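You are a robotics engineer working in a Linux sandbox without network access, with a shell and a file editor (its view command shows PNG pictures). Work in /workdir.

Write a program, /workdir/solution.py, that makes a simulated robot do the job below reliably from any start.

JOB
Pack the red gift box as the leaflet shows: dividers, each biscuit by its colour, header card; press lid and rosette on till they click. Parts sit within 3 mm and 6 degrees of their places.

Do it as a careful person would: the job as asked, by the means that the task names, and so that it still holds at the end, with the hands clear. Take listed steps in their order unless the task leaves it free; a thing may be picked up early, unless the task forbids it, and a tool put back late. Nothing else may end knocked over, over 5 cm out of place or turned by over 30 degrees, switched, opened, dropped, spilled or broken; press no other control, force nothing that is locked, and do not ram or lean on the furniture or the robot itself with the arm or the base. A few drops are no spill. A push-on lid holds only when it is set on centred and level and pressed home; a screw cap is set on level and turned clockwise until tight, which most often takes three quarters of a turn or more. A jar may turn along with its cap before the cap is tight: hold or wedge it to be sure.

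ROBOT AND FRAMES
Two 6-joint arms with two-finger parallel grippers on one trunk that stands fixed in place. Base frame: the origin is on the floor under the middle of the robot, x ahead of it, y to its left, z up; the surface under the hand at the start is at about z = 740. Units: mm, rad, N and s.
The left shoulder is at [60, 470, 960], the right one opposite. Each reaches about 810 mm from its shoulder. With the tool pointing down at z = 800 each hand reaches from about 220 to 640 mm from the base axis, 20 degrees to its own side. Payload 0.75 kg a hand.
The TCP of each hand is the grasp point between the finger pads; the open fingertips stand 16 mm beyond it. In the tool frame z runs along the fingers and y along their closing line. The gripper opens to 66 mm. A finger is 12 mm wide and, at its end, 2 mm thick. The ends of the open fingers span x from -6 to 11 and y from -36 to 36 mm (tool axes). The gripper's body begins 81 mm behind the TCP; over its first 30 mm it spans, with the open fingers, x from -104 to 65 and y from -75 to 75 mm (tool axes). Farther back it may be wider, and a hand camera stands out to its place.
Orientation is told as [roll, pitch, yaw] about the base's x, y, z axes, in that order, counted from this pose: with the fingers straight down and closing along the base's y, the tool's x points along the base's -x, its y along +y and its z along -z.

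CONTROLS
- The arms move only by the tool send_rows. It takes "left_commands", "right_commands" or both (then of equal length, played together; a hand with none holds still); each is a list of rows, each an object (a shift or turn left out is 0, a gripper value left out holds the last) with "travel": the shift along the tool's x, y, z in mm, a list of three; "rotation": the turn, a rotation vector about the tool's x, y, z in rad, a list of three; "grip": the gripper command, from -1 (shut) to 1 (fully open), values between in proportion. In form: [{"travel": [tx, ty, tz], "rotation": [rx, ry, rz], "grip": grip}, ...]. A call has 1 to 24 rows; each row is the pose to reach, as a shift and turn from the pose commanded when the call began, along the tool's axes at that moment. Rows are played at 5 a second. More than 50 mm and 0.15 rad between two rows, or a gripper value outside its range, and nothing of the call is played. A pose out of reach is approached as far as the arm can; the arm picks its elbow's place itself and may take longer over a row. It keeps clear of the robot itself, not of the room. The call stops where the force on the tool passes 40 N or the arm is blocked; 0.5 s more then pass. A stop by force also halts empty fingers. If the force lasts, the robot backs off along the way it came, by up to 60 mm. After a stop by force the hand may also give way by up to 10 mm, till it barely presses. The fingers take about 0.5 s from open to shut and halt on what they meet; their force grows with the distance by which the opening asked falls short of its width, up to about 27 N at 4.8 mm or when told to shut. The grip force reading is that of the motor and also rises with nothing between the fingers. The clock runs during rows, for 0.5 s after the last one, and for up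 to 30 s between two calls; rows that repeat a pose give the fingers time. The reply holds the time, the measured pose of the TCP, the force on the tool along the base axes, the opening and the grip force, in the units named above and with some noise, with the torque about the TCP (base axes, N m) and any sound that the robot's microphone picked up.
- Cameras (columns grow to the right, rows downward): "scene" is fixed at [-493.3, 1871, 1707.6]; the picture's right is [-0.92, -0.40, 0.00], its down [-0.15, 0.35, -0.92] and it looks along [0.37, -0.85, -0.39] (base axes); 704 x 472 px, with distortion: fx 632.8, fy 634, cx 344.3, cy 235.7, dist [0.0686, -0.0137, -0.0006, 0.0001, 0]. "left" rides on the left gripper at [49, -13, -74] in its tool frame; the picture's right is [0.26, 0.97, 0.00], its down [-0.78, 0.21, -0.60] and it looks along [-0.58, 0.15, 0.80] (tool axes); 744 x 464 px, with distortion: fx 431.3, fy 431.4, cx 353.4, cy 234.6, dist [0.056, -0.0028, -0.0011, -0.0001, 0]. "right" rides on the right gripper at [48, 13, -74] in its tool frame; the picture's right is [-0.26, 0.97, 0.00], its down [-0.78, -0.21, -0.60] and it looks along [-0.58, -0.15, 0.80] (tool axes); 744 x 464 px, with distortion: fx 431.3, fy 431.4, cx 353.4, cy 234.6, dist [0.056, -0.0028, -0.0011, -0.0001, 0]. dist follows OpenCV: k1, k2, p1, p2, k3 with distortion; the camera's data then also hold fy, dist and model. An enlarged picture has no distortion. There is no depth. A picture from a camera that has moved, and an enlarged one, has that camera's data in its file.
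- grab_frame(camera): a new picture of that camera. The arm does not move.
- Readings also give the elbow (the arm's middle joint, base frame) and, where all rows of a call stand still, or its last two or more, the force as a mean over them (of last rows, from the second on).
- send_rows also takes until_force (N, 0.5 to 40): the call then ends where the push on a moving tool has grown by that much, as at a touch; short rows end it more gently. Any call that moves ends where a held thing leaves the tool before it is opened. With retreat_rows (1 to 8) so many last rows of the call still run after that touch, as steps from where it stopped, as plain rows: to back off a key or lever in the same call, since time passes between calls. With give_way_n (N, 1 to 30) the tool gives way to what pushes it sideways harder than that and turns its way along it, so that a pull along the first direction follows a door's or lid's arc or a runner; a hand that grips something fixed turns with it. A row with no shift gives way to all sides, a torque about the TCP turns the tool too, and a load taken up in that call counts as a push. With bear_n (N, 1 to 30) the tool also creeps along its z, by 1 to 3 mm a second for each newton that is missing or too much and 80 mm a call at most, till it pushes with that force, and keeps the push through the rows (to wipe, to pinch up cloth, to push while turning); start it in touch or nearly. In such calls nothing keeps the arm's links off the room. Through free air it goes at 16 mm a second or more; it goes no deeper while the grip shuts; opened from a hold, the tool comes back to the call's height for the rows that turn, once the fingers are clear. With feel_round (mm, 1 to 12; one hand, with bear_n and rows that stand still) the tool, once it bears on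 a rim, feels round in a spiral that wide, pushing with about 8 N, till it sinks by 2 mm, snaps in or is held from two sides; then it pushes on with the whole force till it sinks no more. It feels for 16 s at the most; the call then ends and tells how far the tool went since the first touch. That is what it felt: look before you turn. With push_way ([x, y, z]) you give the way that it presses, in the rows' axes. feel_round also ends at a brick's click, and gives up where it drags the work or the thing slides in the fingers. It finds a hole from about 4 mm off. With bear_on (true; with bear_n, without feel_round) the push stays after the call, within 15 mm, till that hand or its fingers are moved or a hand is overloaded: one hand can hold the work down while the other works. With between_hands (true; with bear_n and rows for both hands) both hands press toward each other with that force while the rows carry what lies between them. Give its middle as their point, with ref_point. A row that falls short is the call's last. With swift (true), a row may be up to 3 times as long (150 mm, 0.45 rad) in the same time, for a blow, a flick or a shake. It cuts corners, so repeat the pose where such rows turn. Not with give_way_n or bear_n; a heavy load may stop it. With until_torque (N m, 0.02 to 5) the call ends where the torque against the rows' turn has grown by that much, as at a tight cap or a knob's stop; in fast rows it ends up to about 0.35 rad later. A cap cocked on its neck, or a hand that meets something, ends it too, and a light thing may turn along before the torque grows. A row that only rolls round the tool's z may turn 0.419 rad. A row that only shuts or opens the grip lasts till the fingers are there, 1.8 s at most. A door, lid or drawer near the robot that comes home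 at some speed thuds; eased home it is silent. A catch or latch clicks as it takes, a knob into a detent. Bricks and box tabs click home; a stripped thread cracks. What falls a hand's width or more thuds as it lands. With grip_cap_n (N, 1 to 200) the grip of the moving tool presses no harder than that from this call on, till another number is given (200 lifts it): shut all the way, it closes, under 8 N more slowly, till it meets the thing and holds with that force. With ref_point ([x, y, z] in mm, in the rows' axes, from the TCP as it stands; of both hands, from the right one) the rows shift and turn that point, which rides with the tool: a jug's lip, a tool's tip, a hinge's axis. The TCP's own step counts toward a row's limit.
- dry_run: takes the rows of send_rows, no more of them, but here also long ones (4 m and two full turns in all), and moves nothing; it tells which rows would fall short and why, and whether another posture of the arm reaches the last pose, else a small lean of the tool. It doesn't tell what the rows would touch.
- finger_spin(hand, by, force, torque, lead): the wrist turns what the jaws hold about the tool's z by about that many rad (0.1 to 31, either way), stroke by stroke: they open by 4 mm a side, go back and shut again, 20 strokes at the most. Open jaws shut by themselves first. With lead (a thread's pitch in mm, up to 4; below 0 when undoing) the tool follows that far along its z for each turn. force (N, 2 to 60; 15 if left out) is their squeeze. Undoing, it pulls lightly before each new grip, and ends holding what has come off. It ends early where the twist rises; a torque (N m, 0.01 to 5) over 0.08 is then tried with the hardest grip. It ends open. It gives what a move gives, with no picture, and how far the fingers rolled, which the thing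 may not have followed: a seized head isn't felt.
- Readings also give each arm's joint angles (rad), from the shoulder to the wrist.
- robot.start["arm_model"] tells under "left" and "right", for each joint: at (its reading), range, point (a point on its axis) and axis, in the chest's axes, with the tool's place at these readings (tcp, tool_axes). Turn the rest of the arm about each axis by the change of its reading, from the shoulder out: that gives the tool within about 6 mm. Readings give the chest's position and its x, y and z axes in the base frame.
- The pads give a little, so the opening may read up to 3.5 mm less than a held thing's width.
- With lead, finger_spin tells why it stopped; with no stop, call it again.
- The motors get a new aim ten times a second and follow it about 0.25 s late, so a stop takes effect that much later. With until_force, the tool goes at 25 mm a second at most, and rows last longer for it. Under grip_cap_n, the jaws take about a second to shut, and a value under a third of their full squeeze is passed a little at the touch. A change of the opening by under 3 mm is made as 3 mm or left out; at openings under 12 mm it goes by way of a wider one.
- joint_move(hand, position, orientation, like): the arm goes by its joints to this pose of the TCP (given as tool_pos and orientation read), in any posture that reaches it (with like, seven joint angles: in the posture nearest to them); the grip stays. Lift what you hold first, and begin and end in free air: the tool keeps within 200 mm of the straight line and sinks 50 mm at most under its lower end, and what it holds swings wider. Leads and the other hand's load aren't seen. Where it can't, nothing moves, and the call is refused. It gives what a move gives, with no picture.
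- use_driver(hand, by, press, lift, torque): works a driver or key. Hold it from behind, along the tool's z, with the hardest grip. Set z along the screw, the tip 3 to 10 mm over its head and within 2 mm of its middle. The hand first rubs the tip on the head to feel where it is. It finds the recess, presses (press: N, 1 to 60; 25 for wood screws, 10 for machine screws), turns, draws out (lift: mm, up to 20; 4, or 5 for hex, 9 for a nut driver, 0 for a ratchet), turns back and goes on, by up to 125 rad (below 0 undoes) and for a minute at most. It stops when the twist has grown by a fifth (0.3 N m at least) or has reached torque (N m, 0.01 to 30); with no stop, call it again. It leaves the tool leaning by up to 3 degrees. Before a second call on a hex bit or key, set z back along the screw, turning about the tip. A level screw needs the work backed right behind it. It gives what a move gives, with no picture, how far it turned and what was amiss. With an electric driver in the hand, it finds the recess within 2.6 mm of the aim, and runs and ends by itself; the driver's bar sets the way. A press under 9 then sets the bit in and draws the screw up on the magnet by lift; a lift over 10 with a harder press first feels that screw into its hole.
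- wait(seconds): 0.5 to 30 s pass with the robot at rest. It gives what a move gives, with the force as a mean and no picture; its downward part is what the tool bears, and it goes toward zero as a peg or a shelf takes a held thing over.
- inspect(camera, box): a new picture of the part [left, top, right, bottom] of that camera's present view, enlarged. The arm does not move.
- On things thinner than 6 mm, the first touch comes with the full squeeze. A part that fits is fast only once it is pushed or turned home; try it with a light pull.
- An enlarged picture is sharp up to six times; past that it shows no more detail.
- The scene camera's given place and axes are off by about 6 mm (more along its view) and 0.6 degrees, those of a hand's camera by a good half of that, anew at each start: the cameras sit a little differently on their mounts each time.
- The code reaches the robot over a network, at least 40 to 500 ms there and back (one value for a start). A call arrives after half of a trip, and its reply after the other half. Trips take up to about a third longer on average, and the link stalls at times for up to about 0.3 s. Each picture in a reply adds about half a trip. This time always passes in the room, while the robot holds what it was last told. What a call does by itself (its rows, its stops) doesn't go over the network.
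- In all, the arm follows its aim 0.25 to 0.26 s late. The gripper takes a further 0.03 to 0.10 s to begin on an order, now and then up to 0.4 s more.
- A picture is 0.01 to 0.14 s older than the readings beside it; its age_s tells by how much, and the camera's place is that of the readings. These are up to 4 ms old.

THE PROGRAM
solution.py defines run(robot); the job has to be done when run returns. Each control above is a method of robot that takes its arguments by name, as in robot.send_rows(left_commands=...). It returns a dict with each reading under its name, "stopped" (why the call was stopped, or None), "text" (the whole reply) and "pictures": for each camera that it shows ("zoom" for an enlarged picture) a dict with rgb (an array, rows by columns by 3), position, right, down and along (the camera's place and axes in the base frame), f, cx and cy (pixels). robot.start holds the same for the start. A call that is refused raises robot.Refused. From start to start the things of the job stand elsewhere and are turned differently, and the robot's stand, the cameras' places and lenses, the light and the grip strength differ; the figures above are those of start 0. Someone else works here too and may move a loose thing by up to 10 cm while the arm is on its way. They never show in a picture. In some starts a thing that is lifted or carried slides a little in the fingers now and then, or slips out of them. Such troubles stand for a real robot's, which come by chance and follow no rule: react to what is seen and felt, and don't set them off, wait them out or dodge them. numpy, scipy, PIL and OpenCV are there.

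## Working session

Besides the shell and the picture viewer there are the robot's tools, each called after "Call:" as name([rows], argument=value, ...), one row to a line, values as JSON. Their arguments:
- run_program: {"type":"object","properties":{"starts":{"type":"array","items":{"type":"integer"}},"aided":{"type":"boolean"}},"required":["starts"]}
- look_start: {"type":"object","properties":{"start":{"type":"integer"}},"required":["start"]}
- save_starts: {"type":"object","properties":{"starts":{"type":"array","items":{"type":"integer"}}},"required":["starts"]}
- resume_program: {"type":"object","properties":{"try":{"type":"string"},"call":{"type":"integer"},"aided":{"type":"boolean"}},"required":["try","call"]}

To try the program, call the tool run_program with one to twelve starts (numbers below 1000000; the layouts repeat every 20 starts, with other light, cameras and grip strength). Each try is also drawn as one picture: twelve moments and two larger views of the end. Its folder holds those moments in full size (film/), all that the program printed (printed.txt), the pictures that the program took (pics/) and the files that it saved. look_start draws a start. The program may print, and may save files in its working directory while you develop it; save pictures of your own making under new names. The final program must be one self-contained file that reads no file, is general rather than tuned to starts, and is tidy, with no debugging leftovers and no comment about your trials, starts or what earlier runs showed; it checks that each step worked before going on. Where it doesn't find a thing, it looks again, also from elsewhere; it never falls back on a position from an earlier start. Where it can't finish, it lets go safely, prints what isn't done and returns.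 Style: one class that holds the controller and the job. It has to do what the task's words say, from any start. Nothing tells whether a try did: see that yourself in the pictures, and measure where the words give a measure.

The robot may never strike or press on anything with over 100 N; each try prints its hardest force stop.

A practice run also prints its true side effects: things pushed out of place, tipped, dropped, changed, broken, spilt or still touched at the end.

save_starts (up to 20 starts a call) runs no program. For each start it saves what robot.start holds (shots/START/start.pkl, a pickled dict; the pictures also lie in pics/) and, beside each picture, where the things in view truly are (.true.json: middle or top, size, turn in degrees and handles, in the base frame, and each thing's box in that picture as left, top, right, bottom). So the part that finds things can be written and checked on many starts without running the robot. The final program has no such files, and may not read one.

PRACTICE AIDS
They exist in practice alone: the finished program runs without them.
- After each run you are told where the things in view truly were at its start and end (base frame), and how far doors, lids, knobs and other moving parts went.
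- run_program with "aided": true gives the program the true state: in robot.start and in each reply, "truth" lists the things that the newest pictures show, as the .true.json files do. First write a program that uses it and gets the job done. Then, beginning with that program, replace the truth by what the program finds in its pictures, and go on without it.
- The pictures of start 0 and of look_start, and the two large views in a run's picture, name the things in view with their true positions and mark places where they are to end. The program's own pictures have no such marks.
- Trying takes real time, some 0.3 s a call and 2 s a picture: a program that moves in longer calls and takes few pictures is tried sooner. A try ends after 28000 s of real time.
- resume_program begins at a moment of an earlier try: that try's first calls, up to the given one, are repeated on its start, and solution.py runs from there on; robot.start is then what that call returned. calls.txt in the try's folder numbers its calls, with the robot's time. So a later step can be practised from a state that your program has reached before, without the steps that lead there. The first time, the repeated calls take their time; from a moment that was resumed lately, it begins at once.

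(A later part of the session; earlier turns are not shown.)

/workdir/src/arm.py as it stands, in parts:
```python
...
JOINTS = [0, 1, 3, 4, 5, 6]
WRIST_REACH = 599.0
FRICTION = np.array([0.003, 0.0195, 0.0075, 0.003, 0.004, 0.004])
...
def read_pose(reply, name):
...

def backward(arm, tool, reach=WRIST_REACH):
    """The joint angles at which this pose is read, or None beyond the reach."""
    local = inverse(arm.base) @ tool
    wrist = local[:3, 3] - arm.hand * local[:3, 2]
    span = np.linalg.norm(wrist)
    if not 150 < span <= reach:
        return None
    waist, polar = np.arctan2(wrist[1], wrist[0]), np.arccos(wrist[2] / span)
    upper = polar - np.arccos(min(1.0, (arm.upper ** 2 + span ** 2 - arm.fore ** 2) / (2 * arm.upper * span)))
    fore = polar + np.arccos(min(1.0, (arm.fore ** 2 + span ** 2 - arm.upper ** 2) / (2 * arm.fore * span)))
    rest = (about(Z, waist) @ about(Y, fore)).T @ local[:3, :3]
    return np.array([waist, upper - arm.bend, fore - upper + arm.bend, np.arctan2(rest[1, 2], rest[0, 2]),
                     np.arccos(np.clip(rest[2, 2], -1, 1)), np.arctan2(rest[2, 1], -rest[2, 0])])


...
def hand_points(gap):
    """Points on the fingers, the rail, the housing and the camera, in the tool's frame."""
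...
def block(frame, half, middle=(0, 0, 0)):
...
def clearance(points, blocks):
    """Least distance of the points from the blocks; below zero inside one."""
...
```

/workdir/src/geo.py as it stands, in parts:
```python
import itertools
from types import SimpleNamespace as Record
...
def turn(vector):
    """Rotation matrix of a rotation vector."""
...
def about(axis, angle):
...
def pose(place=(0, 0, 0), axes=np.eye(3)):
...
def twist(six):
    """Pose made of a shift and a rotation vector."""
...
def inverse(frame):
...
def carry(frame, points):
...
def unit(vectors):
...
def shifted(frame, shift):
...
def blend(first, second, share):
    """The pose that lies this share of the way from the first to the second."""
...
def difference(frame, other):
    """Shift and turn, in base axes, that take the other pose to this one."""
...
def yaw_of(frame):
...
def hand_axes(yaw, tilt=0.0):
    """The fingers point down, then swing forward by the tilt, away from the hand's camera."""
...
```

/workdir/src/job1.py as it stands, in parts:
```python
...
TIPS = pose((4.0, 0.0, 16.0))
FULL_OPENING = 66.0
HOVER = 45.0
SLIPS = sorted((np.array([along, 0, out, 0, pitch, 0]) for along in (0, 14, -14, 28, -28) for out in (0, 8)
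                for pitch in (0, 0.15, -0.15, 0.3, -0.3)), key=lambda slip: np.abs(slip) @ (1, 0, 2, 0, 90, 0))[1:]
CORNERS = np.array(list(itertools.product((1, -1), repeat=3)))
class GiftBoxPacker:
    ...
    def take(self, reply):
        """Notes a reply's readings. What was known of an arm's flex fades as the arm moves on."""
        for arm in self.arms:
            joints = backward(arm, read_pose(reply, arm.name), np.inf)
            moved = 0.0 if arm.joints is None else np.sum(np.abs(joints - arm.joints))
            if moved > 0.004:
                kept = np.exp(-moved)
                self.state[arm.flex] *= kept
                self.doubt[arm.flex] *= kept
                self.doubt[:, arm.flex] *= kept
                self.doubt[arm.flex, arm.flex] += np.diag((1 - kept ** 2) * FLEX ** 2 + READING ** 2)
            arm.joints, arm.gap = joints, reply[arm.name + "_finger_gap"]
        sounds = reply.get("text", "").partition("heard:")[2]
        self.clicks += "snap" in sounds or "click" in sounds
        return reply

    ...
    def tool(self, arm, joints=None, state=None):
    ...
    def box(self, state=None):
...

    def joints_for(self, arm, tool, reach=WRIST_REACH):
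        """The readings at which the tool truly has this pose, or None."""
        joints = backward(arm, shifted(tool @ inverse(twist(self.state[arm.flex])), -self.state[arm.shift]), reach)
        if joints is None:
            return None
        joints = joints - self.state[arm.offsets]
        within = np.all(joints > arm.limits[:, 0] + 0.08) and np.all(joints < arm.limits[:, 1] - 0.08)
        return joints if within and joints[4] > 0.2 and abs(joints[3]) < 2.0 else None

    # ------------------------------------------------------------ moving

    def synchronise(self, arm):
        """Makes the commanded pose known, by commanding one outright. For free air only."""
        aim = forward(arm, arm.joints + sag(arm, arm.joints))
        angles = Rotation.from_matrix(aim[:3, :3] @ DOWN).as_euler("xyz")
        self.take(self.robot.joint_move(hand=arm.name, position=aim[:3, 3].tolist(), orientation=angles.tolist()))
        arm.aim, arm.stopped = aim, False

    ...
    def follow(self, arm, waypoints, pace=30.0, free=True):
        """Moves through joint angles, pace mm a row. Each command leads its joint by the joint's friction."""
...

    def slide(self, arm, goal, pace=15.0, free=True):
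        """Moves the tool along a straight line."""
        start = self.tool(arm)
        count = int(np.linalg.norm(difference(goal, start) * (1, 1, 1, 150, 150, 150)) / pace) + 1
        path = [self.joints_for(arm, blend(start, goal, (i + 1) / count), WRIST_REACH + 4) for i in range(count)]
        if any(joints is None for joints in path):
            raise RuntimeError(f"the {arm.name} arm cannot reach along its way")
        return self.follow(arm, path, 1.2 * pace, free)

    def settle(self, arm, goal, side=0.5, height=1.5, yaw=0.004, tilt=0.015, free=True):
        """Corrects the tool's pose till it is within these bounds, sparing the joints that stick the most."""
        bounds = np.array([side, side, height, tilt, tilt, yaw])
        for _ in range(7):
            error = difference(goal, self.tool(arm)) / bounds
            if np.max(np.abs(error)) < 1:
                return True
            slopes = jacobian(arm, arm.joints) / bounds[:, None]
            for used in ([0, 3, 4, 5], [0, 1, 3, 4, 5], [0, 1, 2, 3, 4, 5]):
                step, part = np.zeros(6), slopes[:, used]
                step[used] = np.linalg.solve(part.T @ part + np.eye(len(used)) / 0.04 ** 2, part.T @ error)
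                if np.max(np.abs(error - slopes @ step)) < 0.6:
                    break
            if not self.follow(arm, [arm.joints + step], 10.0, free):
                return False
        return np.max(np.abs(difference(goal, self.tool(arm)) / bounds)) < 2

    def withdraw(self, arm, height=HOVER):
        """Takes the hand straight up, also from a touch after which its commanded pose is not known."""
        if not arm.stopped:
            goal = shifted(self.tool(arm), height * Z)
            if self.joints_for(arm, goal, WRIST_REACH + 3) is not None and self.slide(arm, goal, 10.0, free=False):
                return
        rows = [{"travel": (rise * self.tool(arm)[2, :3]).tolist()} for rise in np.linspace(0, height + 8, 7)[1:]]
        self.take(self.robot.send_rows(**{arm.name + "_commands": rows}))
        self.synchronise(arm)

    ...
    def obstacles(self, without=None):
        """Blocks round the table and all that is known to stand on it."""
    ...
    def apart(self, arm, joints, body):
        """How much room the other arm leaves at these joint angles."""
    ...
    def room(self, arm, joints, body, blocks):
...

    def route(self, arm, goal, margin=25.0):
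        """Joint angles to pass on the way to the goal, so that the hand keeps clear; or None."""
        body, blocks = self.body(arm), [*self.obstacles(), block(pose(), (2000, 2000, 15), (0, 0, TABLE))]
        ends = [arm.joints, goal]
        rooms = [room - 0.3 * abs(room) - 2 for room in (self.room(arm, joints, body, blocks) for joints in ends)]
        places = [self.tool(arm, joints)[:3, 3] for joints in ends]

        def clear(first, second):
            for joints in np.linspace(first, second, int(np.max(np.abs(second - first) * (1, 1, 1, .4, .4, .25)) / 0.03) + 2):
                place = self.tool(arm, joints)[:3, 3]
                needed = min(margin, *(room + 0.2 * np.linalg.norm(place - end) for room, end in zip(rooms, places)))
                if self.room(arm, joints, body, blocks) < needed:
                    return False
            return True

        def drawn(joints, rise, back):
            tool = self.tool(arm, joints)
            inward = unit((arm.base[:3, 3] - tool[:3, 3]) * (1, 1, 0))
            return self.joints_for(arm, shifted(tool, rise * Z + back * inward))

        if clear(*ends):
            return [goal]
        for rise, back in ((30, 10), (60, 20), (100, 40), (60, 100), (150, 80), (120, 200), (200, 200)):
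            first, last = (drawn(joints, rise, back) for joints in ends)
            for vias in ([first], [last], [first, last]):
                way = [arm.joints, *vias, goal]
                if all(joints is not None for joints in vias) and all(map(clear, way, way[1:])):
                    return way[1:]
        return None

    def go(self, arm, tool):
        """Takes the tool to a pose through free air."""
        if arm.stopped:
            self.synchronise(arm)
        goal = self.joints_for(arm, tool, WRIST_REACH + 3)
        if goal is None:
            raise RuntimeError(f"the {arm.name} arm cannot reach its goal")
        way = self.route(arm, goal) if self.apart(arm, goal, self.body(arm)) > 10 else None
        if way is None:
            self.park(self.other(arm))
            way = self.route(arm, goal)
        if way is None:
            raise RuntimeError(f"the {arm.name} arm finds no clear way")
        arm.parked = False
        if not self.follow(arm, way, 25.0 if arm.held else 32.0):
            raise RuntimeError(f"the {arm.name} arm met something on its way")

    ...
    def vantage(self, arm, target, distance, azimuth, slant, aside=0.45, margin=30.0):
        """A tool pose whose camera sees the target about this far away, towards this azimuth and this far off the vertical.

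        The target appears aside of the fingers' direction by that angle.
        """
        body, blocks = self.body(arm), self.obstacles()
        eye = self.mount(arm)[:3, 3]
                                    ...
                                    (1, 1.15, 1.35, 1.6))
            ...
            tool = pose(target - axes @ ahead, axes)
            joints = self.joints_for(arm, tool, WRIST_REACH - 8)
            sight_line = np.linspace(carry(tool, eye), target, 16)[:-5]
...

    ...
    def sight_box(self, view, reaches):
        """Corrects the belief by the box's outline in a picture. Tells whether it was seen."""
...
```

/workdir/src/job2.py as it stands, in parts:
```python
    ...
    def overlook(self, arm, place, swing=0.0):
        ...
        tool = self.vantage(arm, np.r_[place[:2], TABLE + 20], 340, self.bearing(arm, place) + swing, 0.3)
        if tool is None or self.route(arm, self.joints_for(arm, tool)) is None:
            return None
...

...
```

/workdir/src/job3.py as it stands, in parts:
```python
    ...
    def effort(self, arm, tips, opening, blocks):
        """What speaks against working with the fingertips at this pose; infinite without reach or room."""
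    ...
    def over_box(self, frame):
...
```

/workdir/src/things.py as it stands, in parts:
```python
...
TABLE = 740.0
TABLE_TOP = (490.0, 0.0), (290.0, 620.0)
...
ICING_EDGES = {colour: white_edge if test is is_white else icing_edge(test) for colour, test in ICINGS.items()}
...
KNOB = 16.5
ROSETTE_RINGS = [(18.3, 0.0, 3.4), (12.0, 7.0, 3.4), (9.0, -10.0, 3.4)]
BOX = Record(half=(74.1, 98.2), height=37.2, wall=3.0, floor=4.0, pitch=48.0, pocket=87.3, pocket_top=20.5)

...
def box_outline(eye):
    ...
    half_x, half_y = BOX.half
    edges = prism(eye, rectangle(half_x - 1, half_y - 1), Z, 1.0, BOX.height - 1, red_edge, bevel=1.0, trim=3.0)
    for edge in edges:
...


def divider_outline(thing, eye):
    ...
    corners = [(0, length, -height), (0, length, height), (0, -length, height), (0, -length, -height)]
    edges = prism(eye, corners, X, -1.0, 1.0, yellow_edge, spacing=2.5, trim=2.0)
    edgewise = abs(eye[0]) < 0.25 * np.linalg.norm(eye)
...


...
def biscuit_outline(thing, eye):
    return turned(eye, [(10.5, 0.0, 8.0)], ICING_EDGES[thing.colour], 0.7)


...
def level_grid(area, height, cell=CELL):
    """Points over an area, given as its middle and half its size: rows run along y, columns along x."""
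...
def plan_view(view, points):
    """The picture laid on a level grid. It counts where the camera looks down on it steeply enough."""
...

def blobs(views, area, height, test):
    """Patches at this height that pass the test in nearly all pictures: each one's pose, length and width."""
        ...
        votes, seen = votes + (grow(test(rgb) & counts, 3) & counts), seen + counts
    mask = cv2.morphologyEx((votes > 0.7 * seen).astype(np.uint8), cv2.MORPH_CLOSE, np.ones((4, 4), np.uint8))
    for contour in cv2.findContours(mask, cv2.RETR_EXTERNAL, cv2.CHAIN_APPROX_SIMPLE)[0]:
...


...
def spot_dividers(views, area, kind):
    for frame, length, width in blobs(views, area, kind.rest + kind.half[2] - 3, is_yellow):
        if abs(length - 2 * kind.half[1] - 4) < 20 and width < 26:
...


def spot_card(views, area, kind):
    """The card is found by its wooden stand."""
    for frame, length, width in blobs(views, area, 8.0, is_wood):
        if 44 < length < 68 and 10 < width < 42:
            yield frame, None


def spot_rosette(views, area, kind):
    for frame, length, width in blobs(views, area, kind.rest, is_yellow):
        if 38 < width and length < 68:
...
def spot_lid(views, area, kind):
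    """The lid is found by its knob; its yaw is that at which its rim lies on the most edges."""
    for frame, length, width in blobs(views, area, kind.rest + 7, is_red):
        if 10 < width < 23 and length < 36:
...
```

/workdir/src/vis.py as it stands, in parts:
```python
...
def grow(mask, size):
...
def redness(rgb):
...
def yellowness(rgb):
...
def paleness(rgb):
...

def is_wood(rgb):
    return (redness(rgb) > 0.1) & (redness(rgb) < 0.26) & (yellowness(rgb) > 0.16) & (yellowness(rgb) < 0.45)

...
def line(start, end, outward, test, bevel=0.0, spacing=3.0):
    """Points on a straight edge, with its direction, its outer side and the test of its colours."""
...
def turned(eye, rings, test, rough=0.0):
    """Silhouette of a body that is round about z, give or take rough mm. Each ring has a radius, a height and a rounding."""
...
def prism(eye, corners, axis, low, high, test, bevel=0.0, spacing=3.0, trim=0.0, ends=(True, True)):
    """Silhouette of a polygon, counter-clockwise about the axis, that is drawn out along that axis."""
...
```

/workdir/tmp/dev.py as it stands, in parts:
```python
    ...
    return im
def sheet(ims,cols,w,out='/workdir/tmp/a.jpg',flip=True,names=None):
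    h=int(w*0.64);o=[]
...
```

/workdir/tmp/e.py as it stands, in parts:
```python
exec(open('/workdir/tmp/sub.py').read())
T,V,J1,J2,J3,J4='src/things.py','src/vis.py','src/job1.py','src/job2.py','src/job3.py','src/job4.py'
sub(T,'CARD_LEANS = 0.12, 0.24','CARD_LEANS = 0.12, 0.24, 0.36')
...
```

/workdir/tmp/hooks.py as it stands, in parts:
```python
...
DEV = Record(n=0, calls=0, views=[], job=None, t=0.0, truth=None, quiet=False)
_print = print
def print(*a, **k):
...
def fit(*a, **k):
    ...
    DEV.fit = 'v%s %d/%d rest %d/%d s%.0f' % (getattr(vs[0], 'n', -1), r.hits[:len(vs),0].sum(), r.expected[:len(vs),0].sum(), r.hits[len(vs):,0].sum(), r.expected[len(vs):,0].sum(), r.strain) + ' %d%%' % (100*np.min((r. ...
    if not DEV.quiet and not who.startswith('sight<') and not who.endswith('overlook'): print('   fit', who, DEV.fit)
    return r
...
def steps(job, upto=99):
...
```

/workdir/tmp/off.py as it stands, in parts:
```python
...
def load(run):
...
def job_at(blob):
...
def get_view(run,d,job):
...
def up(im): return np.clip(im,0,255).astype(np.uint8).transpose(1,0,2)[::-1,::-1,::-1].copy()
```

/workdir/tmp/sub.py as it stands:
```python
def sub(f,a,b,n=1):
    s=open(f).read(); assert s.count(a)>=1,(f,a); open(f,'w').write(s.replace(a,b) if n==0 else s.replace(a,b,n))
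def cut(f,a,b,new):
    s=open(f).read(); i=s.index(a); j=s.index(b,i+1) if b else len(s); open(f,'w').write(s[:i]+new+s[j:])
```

```bash
cd /workdir && python - <<'E'
exec(open('tmp/sub.py').read())
sub('src/things.py','height=37.2','height=36.5')
sub('src/things.py','Z, 1.0, BOX.height - 1, red_edge','Z, 1.5, BOX.height - 1, red_edge')
sub('src/things.py','prism(eye, corners, X, -1.0, 1.0, yellow_edge','prism(eye, corners, X, -1.2, 1.2, yellow_edge')
sub('src/things.py','''    return turned(eye, [(10.5, 0.0, 8.0)], ICING_EDGES[thing.colour], 0.7)''','''    """In the box, the lower half is lost in shadow."""
    return turned(eye, BISCUIT_RINGS[:1 if thing.packed else 2], ICING_EDGES[thing.colour], 0.8)''')
sub('src/things.py','ROSETTE_RINGS =','BISCUIT_RINGS = [(12.4, 2.5, 5.8), (11.5, -1.4, 6.7)]\nROSETTE_RINGS =')
E
cat > tmp/c1.py <<'E'
exec(open('/workdir/tmp/off.py').read())
V,M=load('029_start26'); job=job_at(M['step12'][1]); step=job.steps[13]
_print([(t.colour or t.kind.name,*t.pose[:2,3].round()) for t in job.things if not t.packed])
blocks=job.obstacles()
for k in range(13,17):
  for arm in job.arms:
    for tilt in (.45,.6,.75):
        tips=job.box()@job.steps[k].place@pose((0,0,26),about(Z,-arm.side*np.pi/4))@pose((0,0,-1),hand_axes(0,tilt)); tool=tips@inverse(TIPS)
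        j=[backward(arm,shifted(tool,r*Z),700) for r in (0,45)]
        w=[np.linalg.norm(shifted(tool,r*Z)[:3,3]-arm.hand*tool[:3,2]-arm.base[:3,3]) for r in (0,45)]
        if w[0]<610: _print(k,arm.name,tilt,np.round(w),j[0],'room',[round(clearance(carry(tool,hand_points(42)),[b]),1) for b in blocks if clearance(carry(tool,hand_points(42)),[b])<6],job.effort(arm,tips,42,blocks))
_print(job.state)
E
python tmp/c1.py | cut -c1-700; grep -n -B12 'no clear way' runs/029_start26/dev.txt | cut -c1-150
```

```text
[('rosette', np.float64(379.0), np.float64(-444.0)), ('card', np.float64(367.0), np.float64(-53.0)), ('card', np.float64(210.0), np.float64(-447.0)), ('lid', np.float64(630.0), np.float64(-334.0)), ('brown', np.float64(510.0), np.float64(110.0)), ('green', np.float64(479.0), np.float64(319.0)), ('pink', np.float64(458.0), np.float64(192.0)), ('white', np.float64(443.0), np.float64(122.0)), ('card', np.float64(281.0), np.float64(-595.0))]
13 left 0.45 [604. 607.] [-0.7   1.28  0.34 -0.05  1.07  0.11] room [np.float64(4.5), np.float64(1.9), np.float64(3.8)] inf
13 left 0.6 [576. 577.] [-0.7   1.07  0.83 -0.1   0.65  0.16] room [np.float64(5.1), np.float64(1.5), np.float64(3.5)] 2.2918297661711655
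13 left 0.75 [551. 551.] [-0.69  0.99  1.05 -0.21  0.36  0.28] room [np.float64(5.8), np.float64(0.3), np.float64(2.8)] inf
13 right 0.6 [595. 596.] [ 0.74  1.19  0.58  0.02  0.77 -0.04] room [np.float64(5.1), np.float64(5.2), np.float64(3.6), np.float64(4.4)] inf
13 right 0.75 [570. 570.] [ 0.74  1.07  0.89  0.04  0.43 -0.06] room [np.float64(5.8), np.float64(5.8), np.float64(2.9), np.float64(3.8)] 1.350416496144442
14 left 0.6 [607. 609.] [-0.76  1.38  0.2  -0.03  0.97  0.05] room [np.float64(5.1), np.float64(3.4), np.float64(3.2)] inf
14 left 0.75 [582. 582.] [-0.76  1.14  0.76 -0.06  0.5   0.09] room [np.float64(5.8), np.float64(2.7), np.float64(2.7)] inf
14 right 0.45 [591. 594.] [ 0.68  1.13  0.64  0.05  0.92 -0.1 ] room [np.float64(4.5), np.float64(3.8)] inf
14 right 0.6 [563. 564.] [ 0.68  1.    0.95  0.09  0.59 -0.15] room [np.float64(5.1), np.float64(3.5)] 1.1401312425093786
14 right 0.75 [538. 538.] [ 0.68  0.94  1.15  0.21  0.3  -0.27] room [np.float64(5.8), np.float64(2.8)] 1.3272529605692294
15 right 0.45 [561. 564.] [ 0.62  0.97  0.97  0.09  0.76 -0.2 ] room [np.float64(4.5), np.float64(3.7), np.float64(4.9)] 1.0738778803811118
15 right 0.6 [533. 535.] [ 0.61  0.89  1.18  0.19  0.48 -0.3 ] room [np.float64(5.1), np.float64(3.3), np.float64(4.7)] 1.1207224665456075
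15 right 0.75 [509. 509.] [ 0.6   0.85  1.35  0.51  0.23 -0.62] room [np.float64(5.8), np.float64(2.6), np.float64(4.2)] 1.57112774765468
16 right 0.45 [534. 537.] [ 0.55  0.86  1.18  0.16  0.67 -0.32] room [np.float64(4.5), np.float64(1.9), np.float64(3.7)] 1.8230381253821812
16 right 0.6 [507. 508.] [ 0.53  0.81  1.36  0.33  0.41 -0.5 ] room [np.float64(5.1), np.float64(1.5), np.float64(3.2)] 2.259456187492197
16 right 0.75 [482. 482.] [ 0.52  0.78  1.5   0.91  0.21 -1.08] room [np.float64(5.8), np.float64(0.3), np.float64(2.5)] inf
[  0.    -0.     0.    -0.04   0.03  -0.02   2.41   4.94  -1.     0.6   -1.44  -3.56  -0.01  -0.    -0.    -0.     0.01   0.    -0.    -0.    -0.    -0.01  -0.     0.    -0.02   0.01   0.   -11.54
   3.28  -1.06   2.47   0.56  -0.63  -0.01  -0.    -0.     0.15  -0.63  -0.52  -0.    -0.     0.    -5.6  -11.44  -0.02   0.     0.     0.     0.     0.     0.  ]
313-   slide True [-1.0 -0.1 -1.7 | 0.0 0.2 0.1] [-3.  2. -2.] gap 36.0 call 525
314-   slide True [0.1 0.0 0.9 | -0.1 0.0 -0.0] [  7. -11.  -0.] gap 36.0 call 527
315-   settle 0 True [0.1 0.0 0.9 | -0.1 0.0 -0.0]
316-   slide True [0.6 0.2 1.4 | -0.1 -0.3 0.2] [-1.  0. -1.] gap 36.0 call 528
317-   slide True [-0.9 1.9 -4.8 | 0.6 0.3 -0.2] [ 2. -2. -3.] gap 51.8 call 530
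318-PICK biscuit white right cost 1.7 at [350.32  14.08] offset 0.0 tilt 0.00 call 530 view 163
319-   sight True v163 64/72 rest 15/22 s9 87% in box [-185.2 68.2 11.1 | -0.2 0.2 90.9] 
320-   slide True [1.5 -0.5 3.1 | 0.4 -0.1 -0.1] [6. 8. 1.] gap 52.1 call 536
321-   settle 2 True [-0.8 0.4 1.2 | 0.4 -0.3 0.1]
322-   slide True [1.1 0.4 4.8 | 0.2 -0.1 0.1] [-10. -18.   1.] gap 52.1 call 539
323-   settle 4 True [0.0 -0.6 0.4 | -0.1 0.2 0.0]
324-   slide True [-0.8 -2.2 -6.4 | -0.3 0.2 -0.1] [10. 16. -1.] gap 35.6 call 545
325:Trouble: the right arm finds no clear way
```

```bash
cd /workdir && cat > tmp/c2.py <<'E'
exec(open('/workdir/tmp/off.py').read())
V,M=load('029_start26'); j1=job_at(V[163]['state']); job=job_at(V[164]['state']); arm=job.right
goal=arm.joints.copy(); T=shifted(j1.tool(j1.right),(0,0,-6.4)); arm.joints=job.joints_for(arm,T)
_print(job.tool(arm)[:3,3],job.tool(arm,goal)[:3,3],goal,job.tool(job.left)[:3,3])
body, blocks = job.body(arm), [*job.obstacles(), block(pose(), (2000, 2000, 15), (0, 0, TABLE))]
for j in (arm.joints,goal): _print([(i,round(clearance(carry(job.tool(arm,j),body),[b]))) for i,b in enumerate(blocks) if clearance(carry(job.tool(arm,j),body),[b])<40],job.apart(arm,j,body))
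_print(job.route(arm,goal)); _print([(t.colour or t.kind.name,*map(int,t.pose[:2,3])) for t in job.things if not t.packed])
V,M=load('029_start26'); job=job_at(M['surveyed'][1]);_print([(t.colour or t.kind.name,*map(int,t.pose[:2,3])) for t in job.things if not t.packed])
for t in V[20]['truth']: _print(t['name'],t['centre'],end='; ')
E
python tmp/c2.py | cut -c1-1200
```

```text
[351.71  17.54 811.55] [ 487.53 -125.31  809.75] [ 0.67  0.89  0.98  0.02  1.26 -0.11] [340.56 419.7  961.51]
[(19, 12), (32, 33)] 204.32845947004427
[(5, 10), (7, 10), (11, 15), (12, 15), (16, 26), (32, 32)] 398.0679765155581
None
[('rosette', 378, -444), ('card', 367, -53), ('pink', 382, 136), ('card', 210, -446), ('lid', 630, -333), ('brown', 510, 110), ('green', 479, 319), ('brown', 519, 178), ('pink', 458, 191), ('white', 0, 0), ('green', 536, 241), ('white', 401, 268), ('white', 443, 122), ('card', 281, -594)]
[('long divider', 484, -302), ('short divider', 392, -302), ('short divider', 361, -302), ('lid', 635, -332), ('rosette', 387, -446), ('card', 281, -594), ('brown', 470, 253), ('green', 480, 319), ('brown', 525, 178), ('pink', 548, 307), ('pink', 384, 134), ('green', 393, 199), ('pink', 462, 191), ('brown', 513, 110), ('green', 537, 241), ('white', 446, 125), ('white', 404, 266), ('white', 414, 331), ('white', 236, -107), ('white', 200, -350)]
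long divider [464.0, -300.0, 762.0]; long divider [496.0, -300.0, 762.0]; short divider [368.0, -300.0, 762.0]; short divider [400.0, -300.0, 762.0]; short divider [432.0, -300.0, 762.0]; iced biscuit [472.0, 256.0, 752.0]; iced biscuit [386.0, 135.0, 752.0]; iced biscuit [394.0, 200.0, 752.0]; iced biscuit [416.0, 335.0, 752.0]; iced biscuit [463.0, 191.0, 752.0]; iced biscuit [481.0, 321.0, 752.0]; iced biscuit [406.0, 266.0, 752.0]; iced biscuit [526.0, 180.0, 752.0]; iced biscuit [538.0, 244.0, 752.0]; iced biscuit [448.0, 123.0, 752.0]; iced biscuit [515.0, 112.0, 752.0]; 
```

View /workdir/runs/029_start26/film.png

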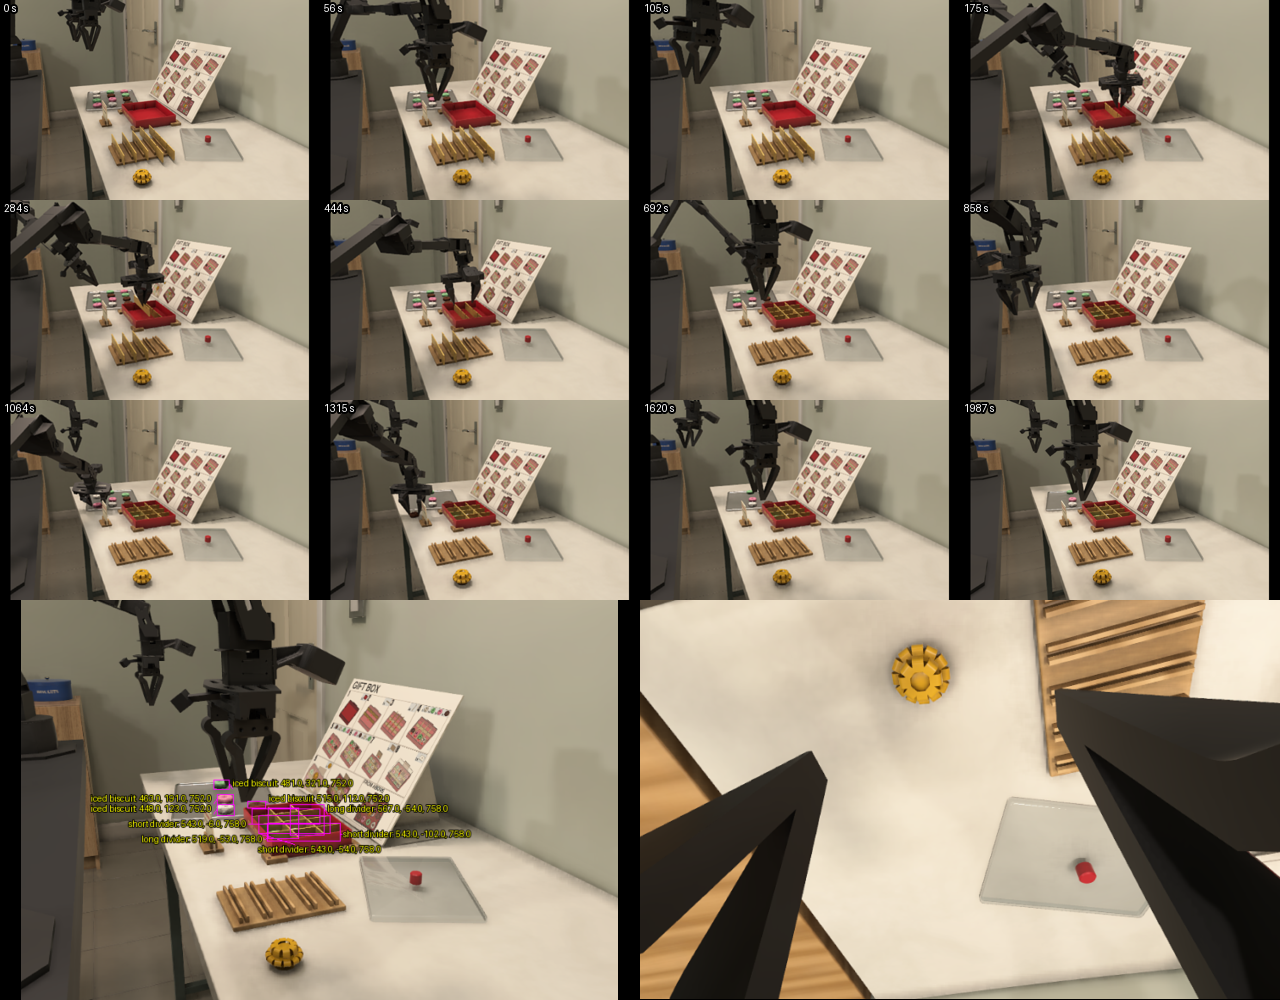

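```bash
cd /workdir && cat > tmp/c3.py <<'E'
import sys
exec(open('/workdir/tmp/off.py').read())
run=sys.argv[1]; V,M=load(run); DEV.quiet=True
job=job_at(M['surveyed'][1]); vs=[]
for d in V:
    if d['who']=='overlook' and d['call']<=M['surveyed'][0]:
        j=job_at(d['state']); v=get_view(run,d,j); ok=j.sight_box(v,(5,2.5,1)); vs.append(v); _print(d['n'],ok,end=' ')
pts=level_grid(TABLE_TOP,33.,2.0); o=[]; tot=0; acc=0
for v in vs:
    rgb,c=plan_view(v,pts); tot=tot+c; acc=acc+rgb*c[...,None]; im=up(rgb*c[...,None]); im=cv2.resize(im,None,fx=.72,fy=.72,interpolation=cv2.INTER_AREA); cv2.putText(im,str(v.n),(4,16),0,.55,(255,128,0),2); o.append(im)
while len(o)%4: o.append(o[0]*0)
top=np.vstack([np.hstack(o[i:i+4]) for i in range(0,len(o),4)])
b=np.hstack([up(acc/np.maximum(tot,1)[...,None]),up(np.dstack([tot*50]*3))]); b=cv2.resize(b,(top.shape[1],int(b.shape[0]*top.shape[1]/b.shape[1])))
cv2.imwrite('/workdir/tmp/a.jpg',np.vstack([top,b]))
E
python tmp/c3.py 029_start26
```

```text
15 True 16 True 17 False 18 False 19 False 20 False 21 True 22 True 23 False 24 False 25 False 26 False 
```

View /workdir/tmp/a.jpg

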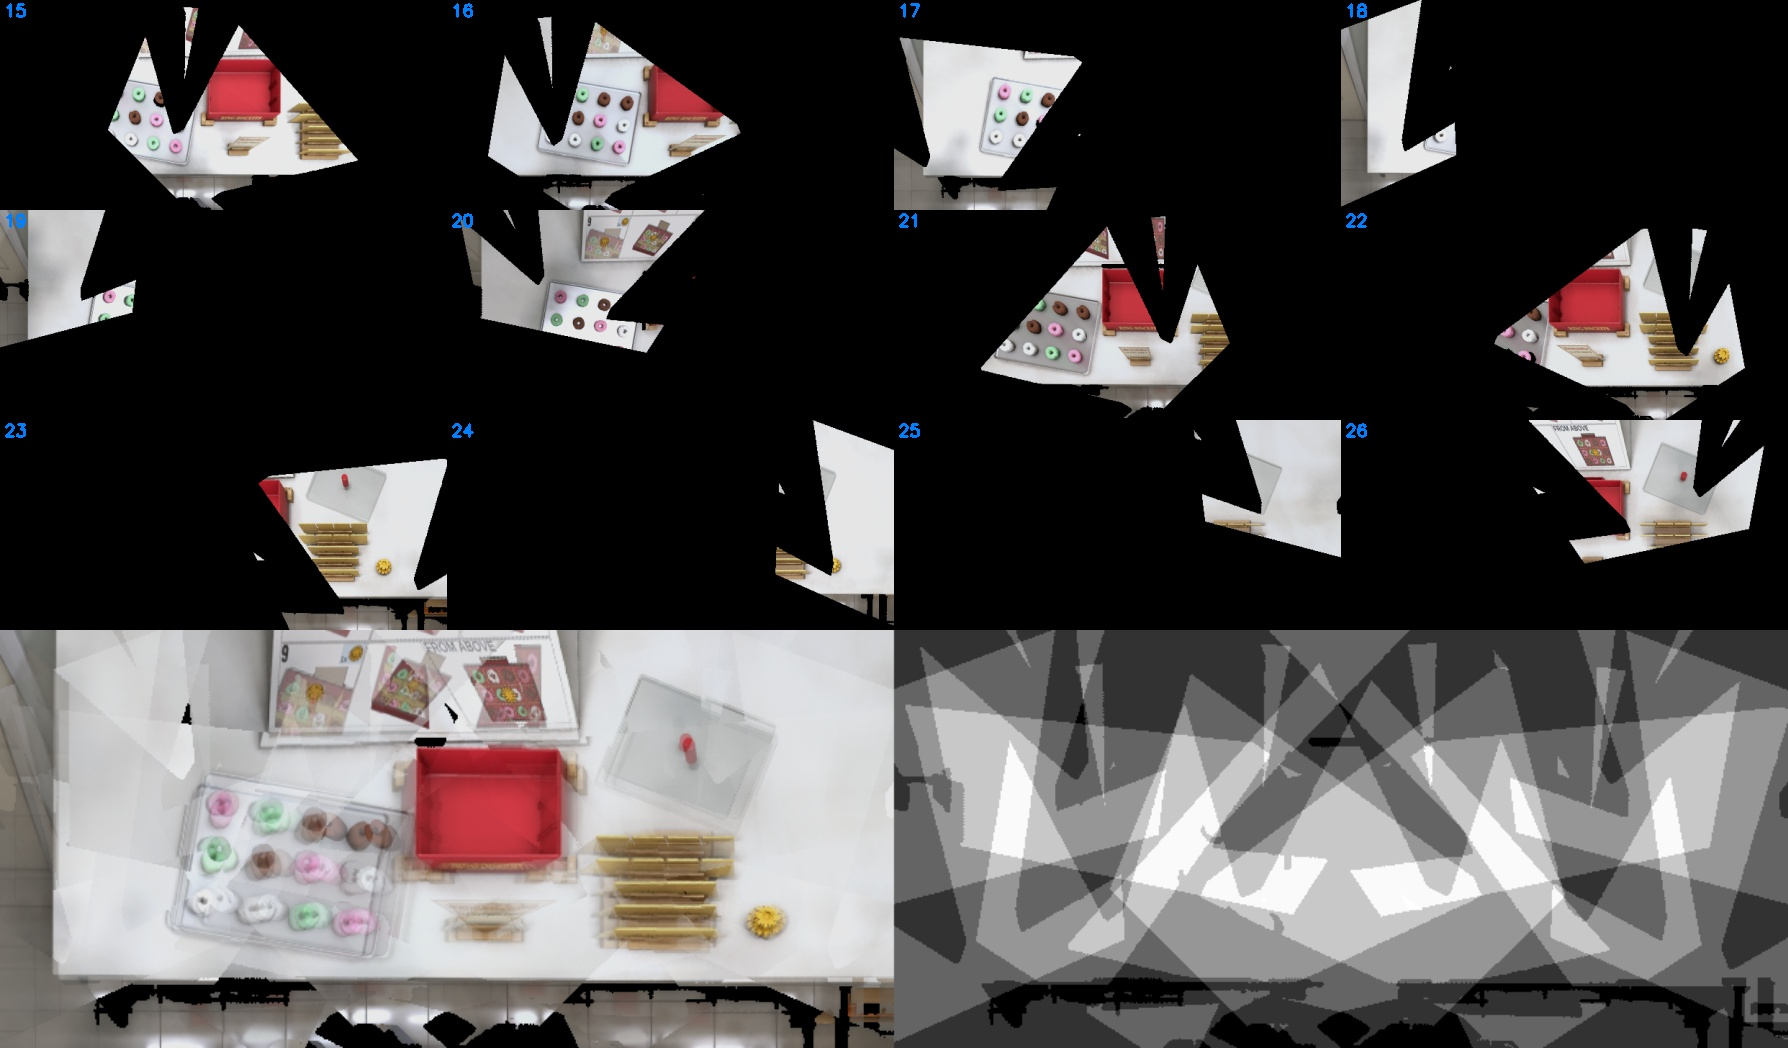

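```bash
cd /workdir && cat > tmp/c4.py <<'E'
import json,glob,numpy as np
for s in range(20):
    T={}
    for k in (s,s+20):
      for f in glob.glob(f'shots/{k}/pics/*.true.json'):
        d=json.load(open(f)); d=d if isinstance(d,list) else d.get('things',d)
        for t in d: T[(t['name'],tuple(t['centre']),k)]=t
    def rng(w):
        C=np.array([k[1] for k in T if w in k[0]]); 
        return '-' if not len(C) else 'x%d..%d y%d..%d'%(C[:,0].min(),C[:,0].max(),C[:,1].min(),C[:,1].max())
    print(s,'div',rng('divider'),{int(t['yaw'])%180 for k,t in T.items() if 'divider' in k[0]},'| bis',rng('biscuit'),'| card',rng('card'),{int(t['yaw'])%180 for k,t in T.items() if 'card' in k[0]},{k[0] for k in T}-{'long divider','short divider','iced biscuit','header card'})
E
python tmp/c4.py
```

```text
0 div x268..396 y-300..-300 {90} | bis x314..459 y152..367 | card - set() set()
1 div x268..396 y-350..-350 {90} | bis x326..516 y104..313 | card - set() set()
2 div x268..396 y-200..-200 {90} | bis x294..461 y259..466 | card - set() set()
3 div x268..396 y-350..-350 {90} | bis x303..469 y63..270 | card - set() set()
4 div x268..396 y-300..-300 {90} | bis x277..436 y132..337 | card - set() set()
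5 div x268..396 y-350..-350 {90} | bis x329..472 y117..330 | card - set() set()
6 div x368..496 y-300..-300 {90} | bis x386..538 y112..335 | card - set() set()
7 div x318..446 y-250..-250 {90} | bis x431..572 y210..412 | card - set() set()
8 div x318..446 y-250..-250 {90} | bis x339..498 y172..400 | card - set() set()
9 div x268..396 y-300..-300 {90} | bis x294..456 y145..375 | card - set() set()
10 div x268..396 y-400..-400 {90} | bis x341..510 y56..263 | card - set() set()
11 div x268..396 y-300..-300 {90} | bis x390..527 y120..328 | card - set() set()
12 div x318..446 y-400..-400 {90} | bis x380..544 y64..297 | card - set() set()
13 div x268..396 y-200..-200 {90} | bis x333..471 y278..487 | card - set() set()
14 div x318..446 y-300..-300 {90} | bis x423..573 y141..345 | card - set() set()
15 div x318..446 y-250..-250 {90} | bis x390..545 y199..404 | card - set() set()
16 div x268..396 y-300..-300 {90} | bis x331..503 y165..373 | card - set() set()
17 div x268..396 y-400..-400 {90} | bis x342..479 y49..255 | card - set() set()
18 div x368..496 y-250..-250 {90} | bis x405..570 y201..408 | card - set() set()
19 div x318..446 y-250..-250 {90} | bis x336..542 y201..409 | card - set() set()
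```

```bash
cd /workdir && cat > tmp/c5.py <<'E'
import sys
exec(open('/workdir/tmp/off.py').read())
def survey_views(run):
    V,M=load(run); DEV.quiet=True
    job=job_at(M['surveyed'][1]); vs=[]
    for d in V:
        if d['who']=='overlook' and d['call']<=M['surveyed'][0]:
            j=job_at(d['state']); v=get_view(run,d,j); ok=j.sight_box(v,(5,2.5,1)); vs.append(v)
    return job,vs,V
if __name__=='__main__':
    job,vs,V=survey_views(sys.argv[1]); area=((380,-55),(70,90)); o=[]
    for h in (8,25,45,70):
        pts=level_grid(area,h,1.); row=[]
        for v in vs:
            rgb,c=plan_view(v,pts)
            if c.mean()>.3: row+=[up(rgb*c[...,None]),up(np.dstack([is_wood(rgb)*255,(yellowness(rgb)>.06)*255*c,0*c]))]
        o.append(np.hstack(row[:8]))
    cv2.imwrite('/workdir/tmp/a.jpg',np.vstack(o))
    _print([(*map(int,f[:2,3]),int(l),int(w)) for f,l,w in blobs(vs,TABLE_TOP,8.,is_wood) if l>15])
E
python tmp/c5.py 029_start26
```

```text
[(726, 175, 21, 8), (771, 115, 21, 16), (465, 37, 39, 37), (371, -56, 69, 27), (470, -56, 109, 9), (608, -160, 40, 21), (457, -152, 44, 25), (428, -302, 190, 163), (389, -446, 48, 45), (242, -533, 28, 12), (245, -597, 22, 10), (281, -594, 51, 23)]
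```

View /workdir/tmp/a.jpg

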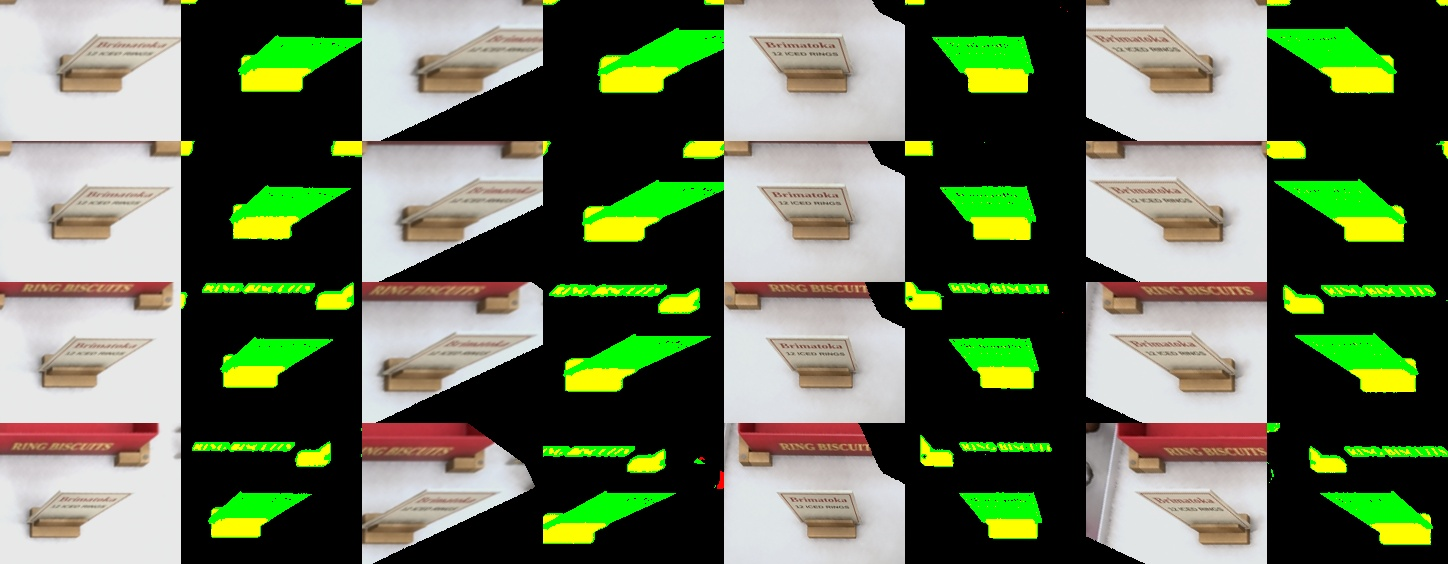

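```bash
cd /workdir && cp -r src src_bak1 && python - <<'E'
exec(open('tmp/sub.py').read())
# ---- arm / reach
sub('src/arm.py','WRIST_REACH = 599.0','WRIST_REACH = 603.0\nSPARE = 0.07')
sub('src/arm.py','def backward(arm, tool, reach=WRIST_REACH):','def backward(arm, tool, reach=np.inf):')
f='src/job1.py'
sub(f,'backward(arm, read_pose(reply, arm.name), np.inf)','backward(arm, read_pose(reply, arm.name))')
cut(f,'    def joints_for(','    # ------------------------------------------------------------ moving','''    def joints_for(self, arm, tool, spare=0.0):
        """The readings at which the tool truly has this pose, spare rad or more within the joints' limits; or None."""
        read = shifted(tool @ inverse(twist(self.state[arm.flex])), -self.state[arm.shift])
        joints = backward(arm, read, WRIST_REACH - 100 * spare)
        if joints is None:
            return None
        joints = joints - self.state[arm.offsets]
        within = np.all(np.abs(joints - arm.limits.mean(1)) < np.ptp(arm.limits, axis=1) / 2 - 0.01 - spare)
        return joints if within and joints[4] > 0.12 + spare and abs(joints[3]) < 2.1 - spare else None

''')
cut(f,'    def slide(','    def settle(','''    def slide(self, arm, goal, pace=15.0, free=True, rocking=(0, 0, 0)):
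        """Moves the tool along a straight line. On the way the wrist may rock the fingertips to and fro by a shift."""
        start = self.tool(arm)
        count = int(np.linalg.norm(difference(goal, start) * (1, 1, 1, 150, 150, 150)) / pace) + 1
        tools = [blend(start, goal, (i + 1) / count) for i in range(count)]
        if np.any(rocking):
            wrist, swing = pose(-arm.hand * Z), np.cross(Z, rocking @ goal[:3, :3]) / arm.hand
            tools = [tool @ wrist @ pose(axes=turn((-1) ** i * swing)) @ inverse(wrist)
                     for i, tool in enumerate(tools + [goal] * 2) for _ in range(2)] + [goal]
        path = [self.joints_for(arm, tool) for tool in tools]
        if path[-1] is None:
            raise RuntimeError(f"the {arm.name} arm cannot reach along its way")
        return self.follow(arm, [joints for joints in path if joints is not None], 15.0 if np.any(rocking) else 1.2 * pace, free)

''')
sub(f,'self.joints_for(arm, goal, WRIST_REACH + 3) is not None and self.slide','self.joints_for(arm, goal) is not None and self.slide')
sub(f,'self.joints_for(arm, tool, WRIST_REACH + 3)','self.joints_for(arm, tool)')
sub(f,'self.joints_for(arm, tool, WRIST_REACH - 8)','self.joints_for(arm, tool, 1.5 * SPARE)')
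cut(f,'    def route(','    def go(','''    def route(self, arm, goal):
        """Joint angles to pass on the way to the goal, so that the hand keeps clear; or None."""
        body, blocks = self.body(arm), [*self.obstacles(), block(pose(), (2000, 2000, 15), (0, 0, TABLE))]
        ends = [arm.joints, goal]
        rooms = [room - 0.3 * abs(room) - 2 for room in (self.room(arm, joints, body, blocks) for joints in ends)]
        places = [self.tool(arm, joints)[:3, 3] for joints in ends]

        @functools.cache
        def clear(first, second, margin):
            first, second = np.array(first), np.array(second)
            for joints in np.linspace(first, second, int(np.max(np.abs(second - first) * (1, 1, 1, .4, .4, .25)) / 0.03) + 2):
                place = self.tool(arm, joints)[:3, 3]
                needed = min(room + (margin - 10) / 75 * np.linalg.norm(place - end) for room, end in zip(rooms, places))
                if self.room(arm, joints, body, blocks) < min(margin, needed):
                    return False
            return True

        def lifted(joints):
            tool = self.tool(arm, joints)
            inward = unit((arm.base[:3, 3] - tool[:3, 3]) * (1, 1, 0))
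            vias = (self.joints_for(arm, shifted(tool, rise * Z + back * inward), SPARE / 2) for rise, back in LIFTS)
            return [(0, tuple(joints)), *((np.hypot(*lift), tuple(via)) for lift, via in zip(LIFTS, vias) if via is not None)]

        pairs = sorted(itertools.product(*map(lifted, ends)), key=lambda pair: pair[0][0] + pair[1][0])
        for margin, ((_, first), (_, last)) in itertools.product((25.0, 12.0), pairs):
            way = list(dict.fromkeys([tuple(arm.joints), first, last, tuple(goal)]))
            if all(clear(*leg, margin) for leg in zip(way, way[1:])):
                return np.array(way[1:] or way)
        return None

''')
sub(f,'HOVER = 45.0\n','HOVER = 45.0\nLIFTS = (30, 0), (30, 20), (60, 0), (60, 30), (100, 0), (100, 50), (60, 100), (150, 80), (120, 200), (200, 200)\n')
sub('src/geo.py','import itertools','import functools\nimport itertools')

# ---- spotting
f='src/things.py'
sub('src/vis.py','def is_wood(rgb):\n    return (redness(rgb) > 0.1) & (redness(rgb) < 0.26) & (yellowness(rgb) > 0.16) & (yellowness(rgb) < 0.45)',
 'def is_cream(rgb):\n    return (yellowness(rgb) > 0.04) & (paleness(rgb) > 0.62)')
cut(f,'def blobs(','    mask = cv2','''def blobs(views, area, heights, test):
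    """Patches that pass the test at all these heights in nearly all pictures: each one's pose, length and width."""
    mask = True
    for height in heights:
        points, votes, seen = level_grid(area, height), 0, 0
        for view in views:
            rgb, counts = plan_view(view, points)
            votes, seen = votes + (grow(test(rgb) & counts, 3) & counts), seen + counts
        mask = mask & (votes > 0.7 * seen)
''')
sub(f,'(votes > 0.7 * seen).astype(np.uint8), cv2.MORPH_CLOSE','mask.astype(np.uint8), cv2.MORPH_CLOSE')
sub(f,'blobs(views, area, kind.rest + kind.half[2] - 3, is_yellow)','blobs(views, area, (kind.rest + kind.half[2] - 3, kind.rest - 1), is_yellow)')
cut(f,'def spot_card(','def spot_rosette','''def spot_card(views, area, kind):
    for frame, length, width in blobs(views, area, (kind.rest - 8, kind.rest + 26), is_cream):
        if 55 < length < 105 and width < 34:
            yield frame, None


''')
sub(f,'blobs(views, area, kind.rest, is_yellow)','blobs(views, area, [kind.rest], is_yellow)')
sub(f,'blobs(views, area, kind.rest + 7, is_red)','blobs(views, area, [kind.rest + 7], is_red)')
E
cat > tmp/c6.py <<'E'
import sys
exec(open('/workdir/tmp/c5.py').read().split('if __name__')[0])
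for run in sys.argv[1:]:
    try: job,vs,V=survey_views(run)
    except Exception as e: _print(run,'-',repr(e)[:50]); continue
    bx=job.box()[0,3]; area=((bx,0),(240,620)); B=inverse(job.box())
    def f(h,t): return ' '.join('(%d %d %d|%d %d)'%(*(B@f)[:2,3],np.degrees(yaw_of(f)),l,w) for f,l,w in blobs(vs,area,h,t) if l>30 and not job.over_box(f) and not ((B@f)[0,3]>100 and abs((B@f)[1,3]-(B@job.leaflet)[1,3])<215))
    _print(run,'div',f((33,21),is_yellow),'\n    card',f((35,69),is_cream))
E
grep -l 'mark surveyed' runs/*/dev.txt | cut -d/ -f2 | tr '\n' ' '; python tmp/c6.py $(grep -l 'mark surveyed' runs/*/dev.txt | cut -d/ -f2)
```

```text
011_start3 029_start20 029_start26 029_start27 011_start3 div (-172 -210 0|72 6) (-108 -244 0|141 7) (-141 -244 0|141 7) (-44 -244 0|192 9) (-76 -244 0|192 9) (-157 -379 -90|43 42) 
    card (-197 712 -90|54 21) (-129 711 -90|67 22) (90 678 -90|226 88) (111 628 -90|225 49) (-163 1 -2|78 14) (-105 -249 0|90 19) (-147 -243 12|137 56) (-62 -298 3|60 17) (-86 -305 0|46 3) (-163 -375 -32|41 32)
029_start20 div (-174 -243 0|141 9) (-109 -244 0|142 9) (-142 -244 0|142 10) (-48 -244 0|192 16) (-77 -244 0|192 11) (-22 -425 0|37 36) 
    card (43 647 -90|163 55) (199 613 86|55 14) (115 606 -78|62 19) (-158 605 -90|159 139) (-167 2 -3|74 25) (-172 -243 0|128 44)
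029_start26 div (-142 -244 0|142 12) (-174 -245 0|142 10) (-48 -244 0|190 13) (-95 -245 0|192 46) (-158 -384 -90|36 34) 
    card (181 667 -90|48 21) (-19 610 -75|55 6) (168 614 -90|126 25) (71 608 -72|52 9) (-65 638 -90|355 76) (-164 0 0|81 18) (213 -105 -77|55 5) (-160 -200 -3|33 1) (-103 -204 0|58 6) (-76 -252 0|151 4) (-103 -284 0|87 12)
029_start27 div (-110 -242 0|138 9) (-172 -242 2|136 6) (-140 -246 0|135 8) (-46 -245 1|190 11) (-78 -245 0|193 12) (-33 -410 -90|39 33) 
    card (-91 609 -90|286 24) (-165 1 0|82 21) (-154 -254 3|30 4) (-184 -246 0|45 1) (-198 -273 0|54 6) (-75 -300 7|36 6)
```

```bash
cd /workdir && sed -i 's/f((33,21),is_yellow),.*$/f((33,17),is_yellow),"\\n   ",f((34,24,14),is_yellow))/' tmp/c6.py && python tmp/c6.py 011_start3 029_start20 029_start26 029_start27
```

```text
011_start3 div (-172 -210 0|72 6) (-140 -243 0|139 6) (-107 -244 0|140 5) (-47 -235 0|172 15) (-75 -262 0|156 7) (-157 -379 -90|43 42) 
    (-172 -210 0|72 6) (-107 -241 0|133 6) (-140 -243 0|139 5) (-43 -245 0|190 7) (-75 -264 0|153 4) (-158 -379 -90|42 42)
029_start20 div (-173 -242 0|139 7) (-109 -245 0|141 8) (-140 -245 0|141 8) (-47 -245 0|190 13) (-77 -244 0|192 10) (-21 -425 0|37 34) 
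    (-173 -242 0|139 7) (-109 -244 0|139 9) (-141 -244 0|139 6) (-46 -244 0|192 10) (-76 -244 0|191 8) (-20 -425 0|37 33)
029_start26 div (-62 -210 0|34 1) (-104 -244 0|142 25) (-141 -244 0|142 10) (-173 -245 0|142 9) (-47 -244 0|190 10) (-77 -244 0|190 12) (-157 -384 -90|34 34) 
    (-110 -245 7|140 24) (-140 -244 0|142 7) (-173 -245 0|142 7) (-45 -244 1|190 8) (-75 -245 1|192 8) (-156 -383 -90|33 33)
029_start27 div (-172 -239 2|130 5) (-109 -242 0|138 8) (-140 -246 0|135 7) (-45 -247 1|187 8) (-77 -245 0|193 9) (-32 -410 -90|36 33) 
    (-171 -237 2|120 3) (-108 -243 0|136 6) (-140 -248 0|132 4) (-45 -248 1|184 6) (-73 -246 0|189 15) (-30 -410 -90|33 33)
```

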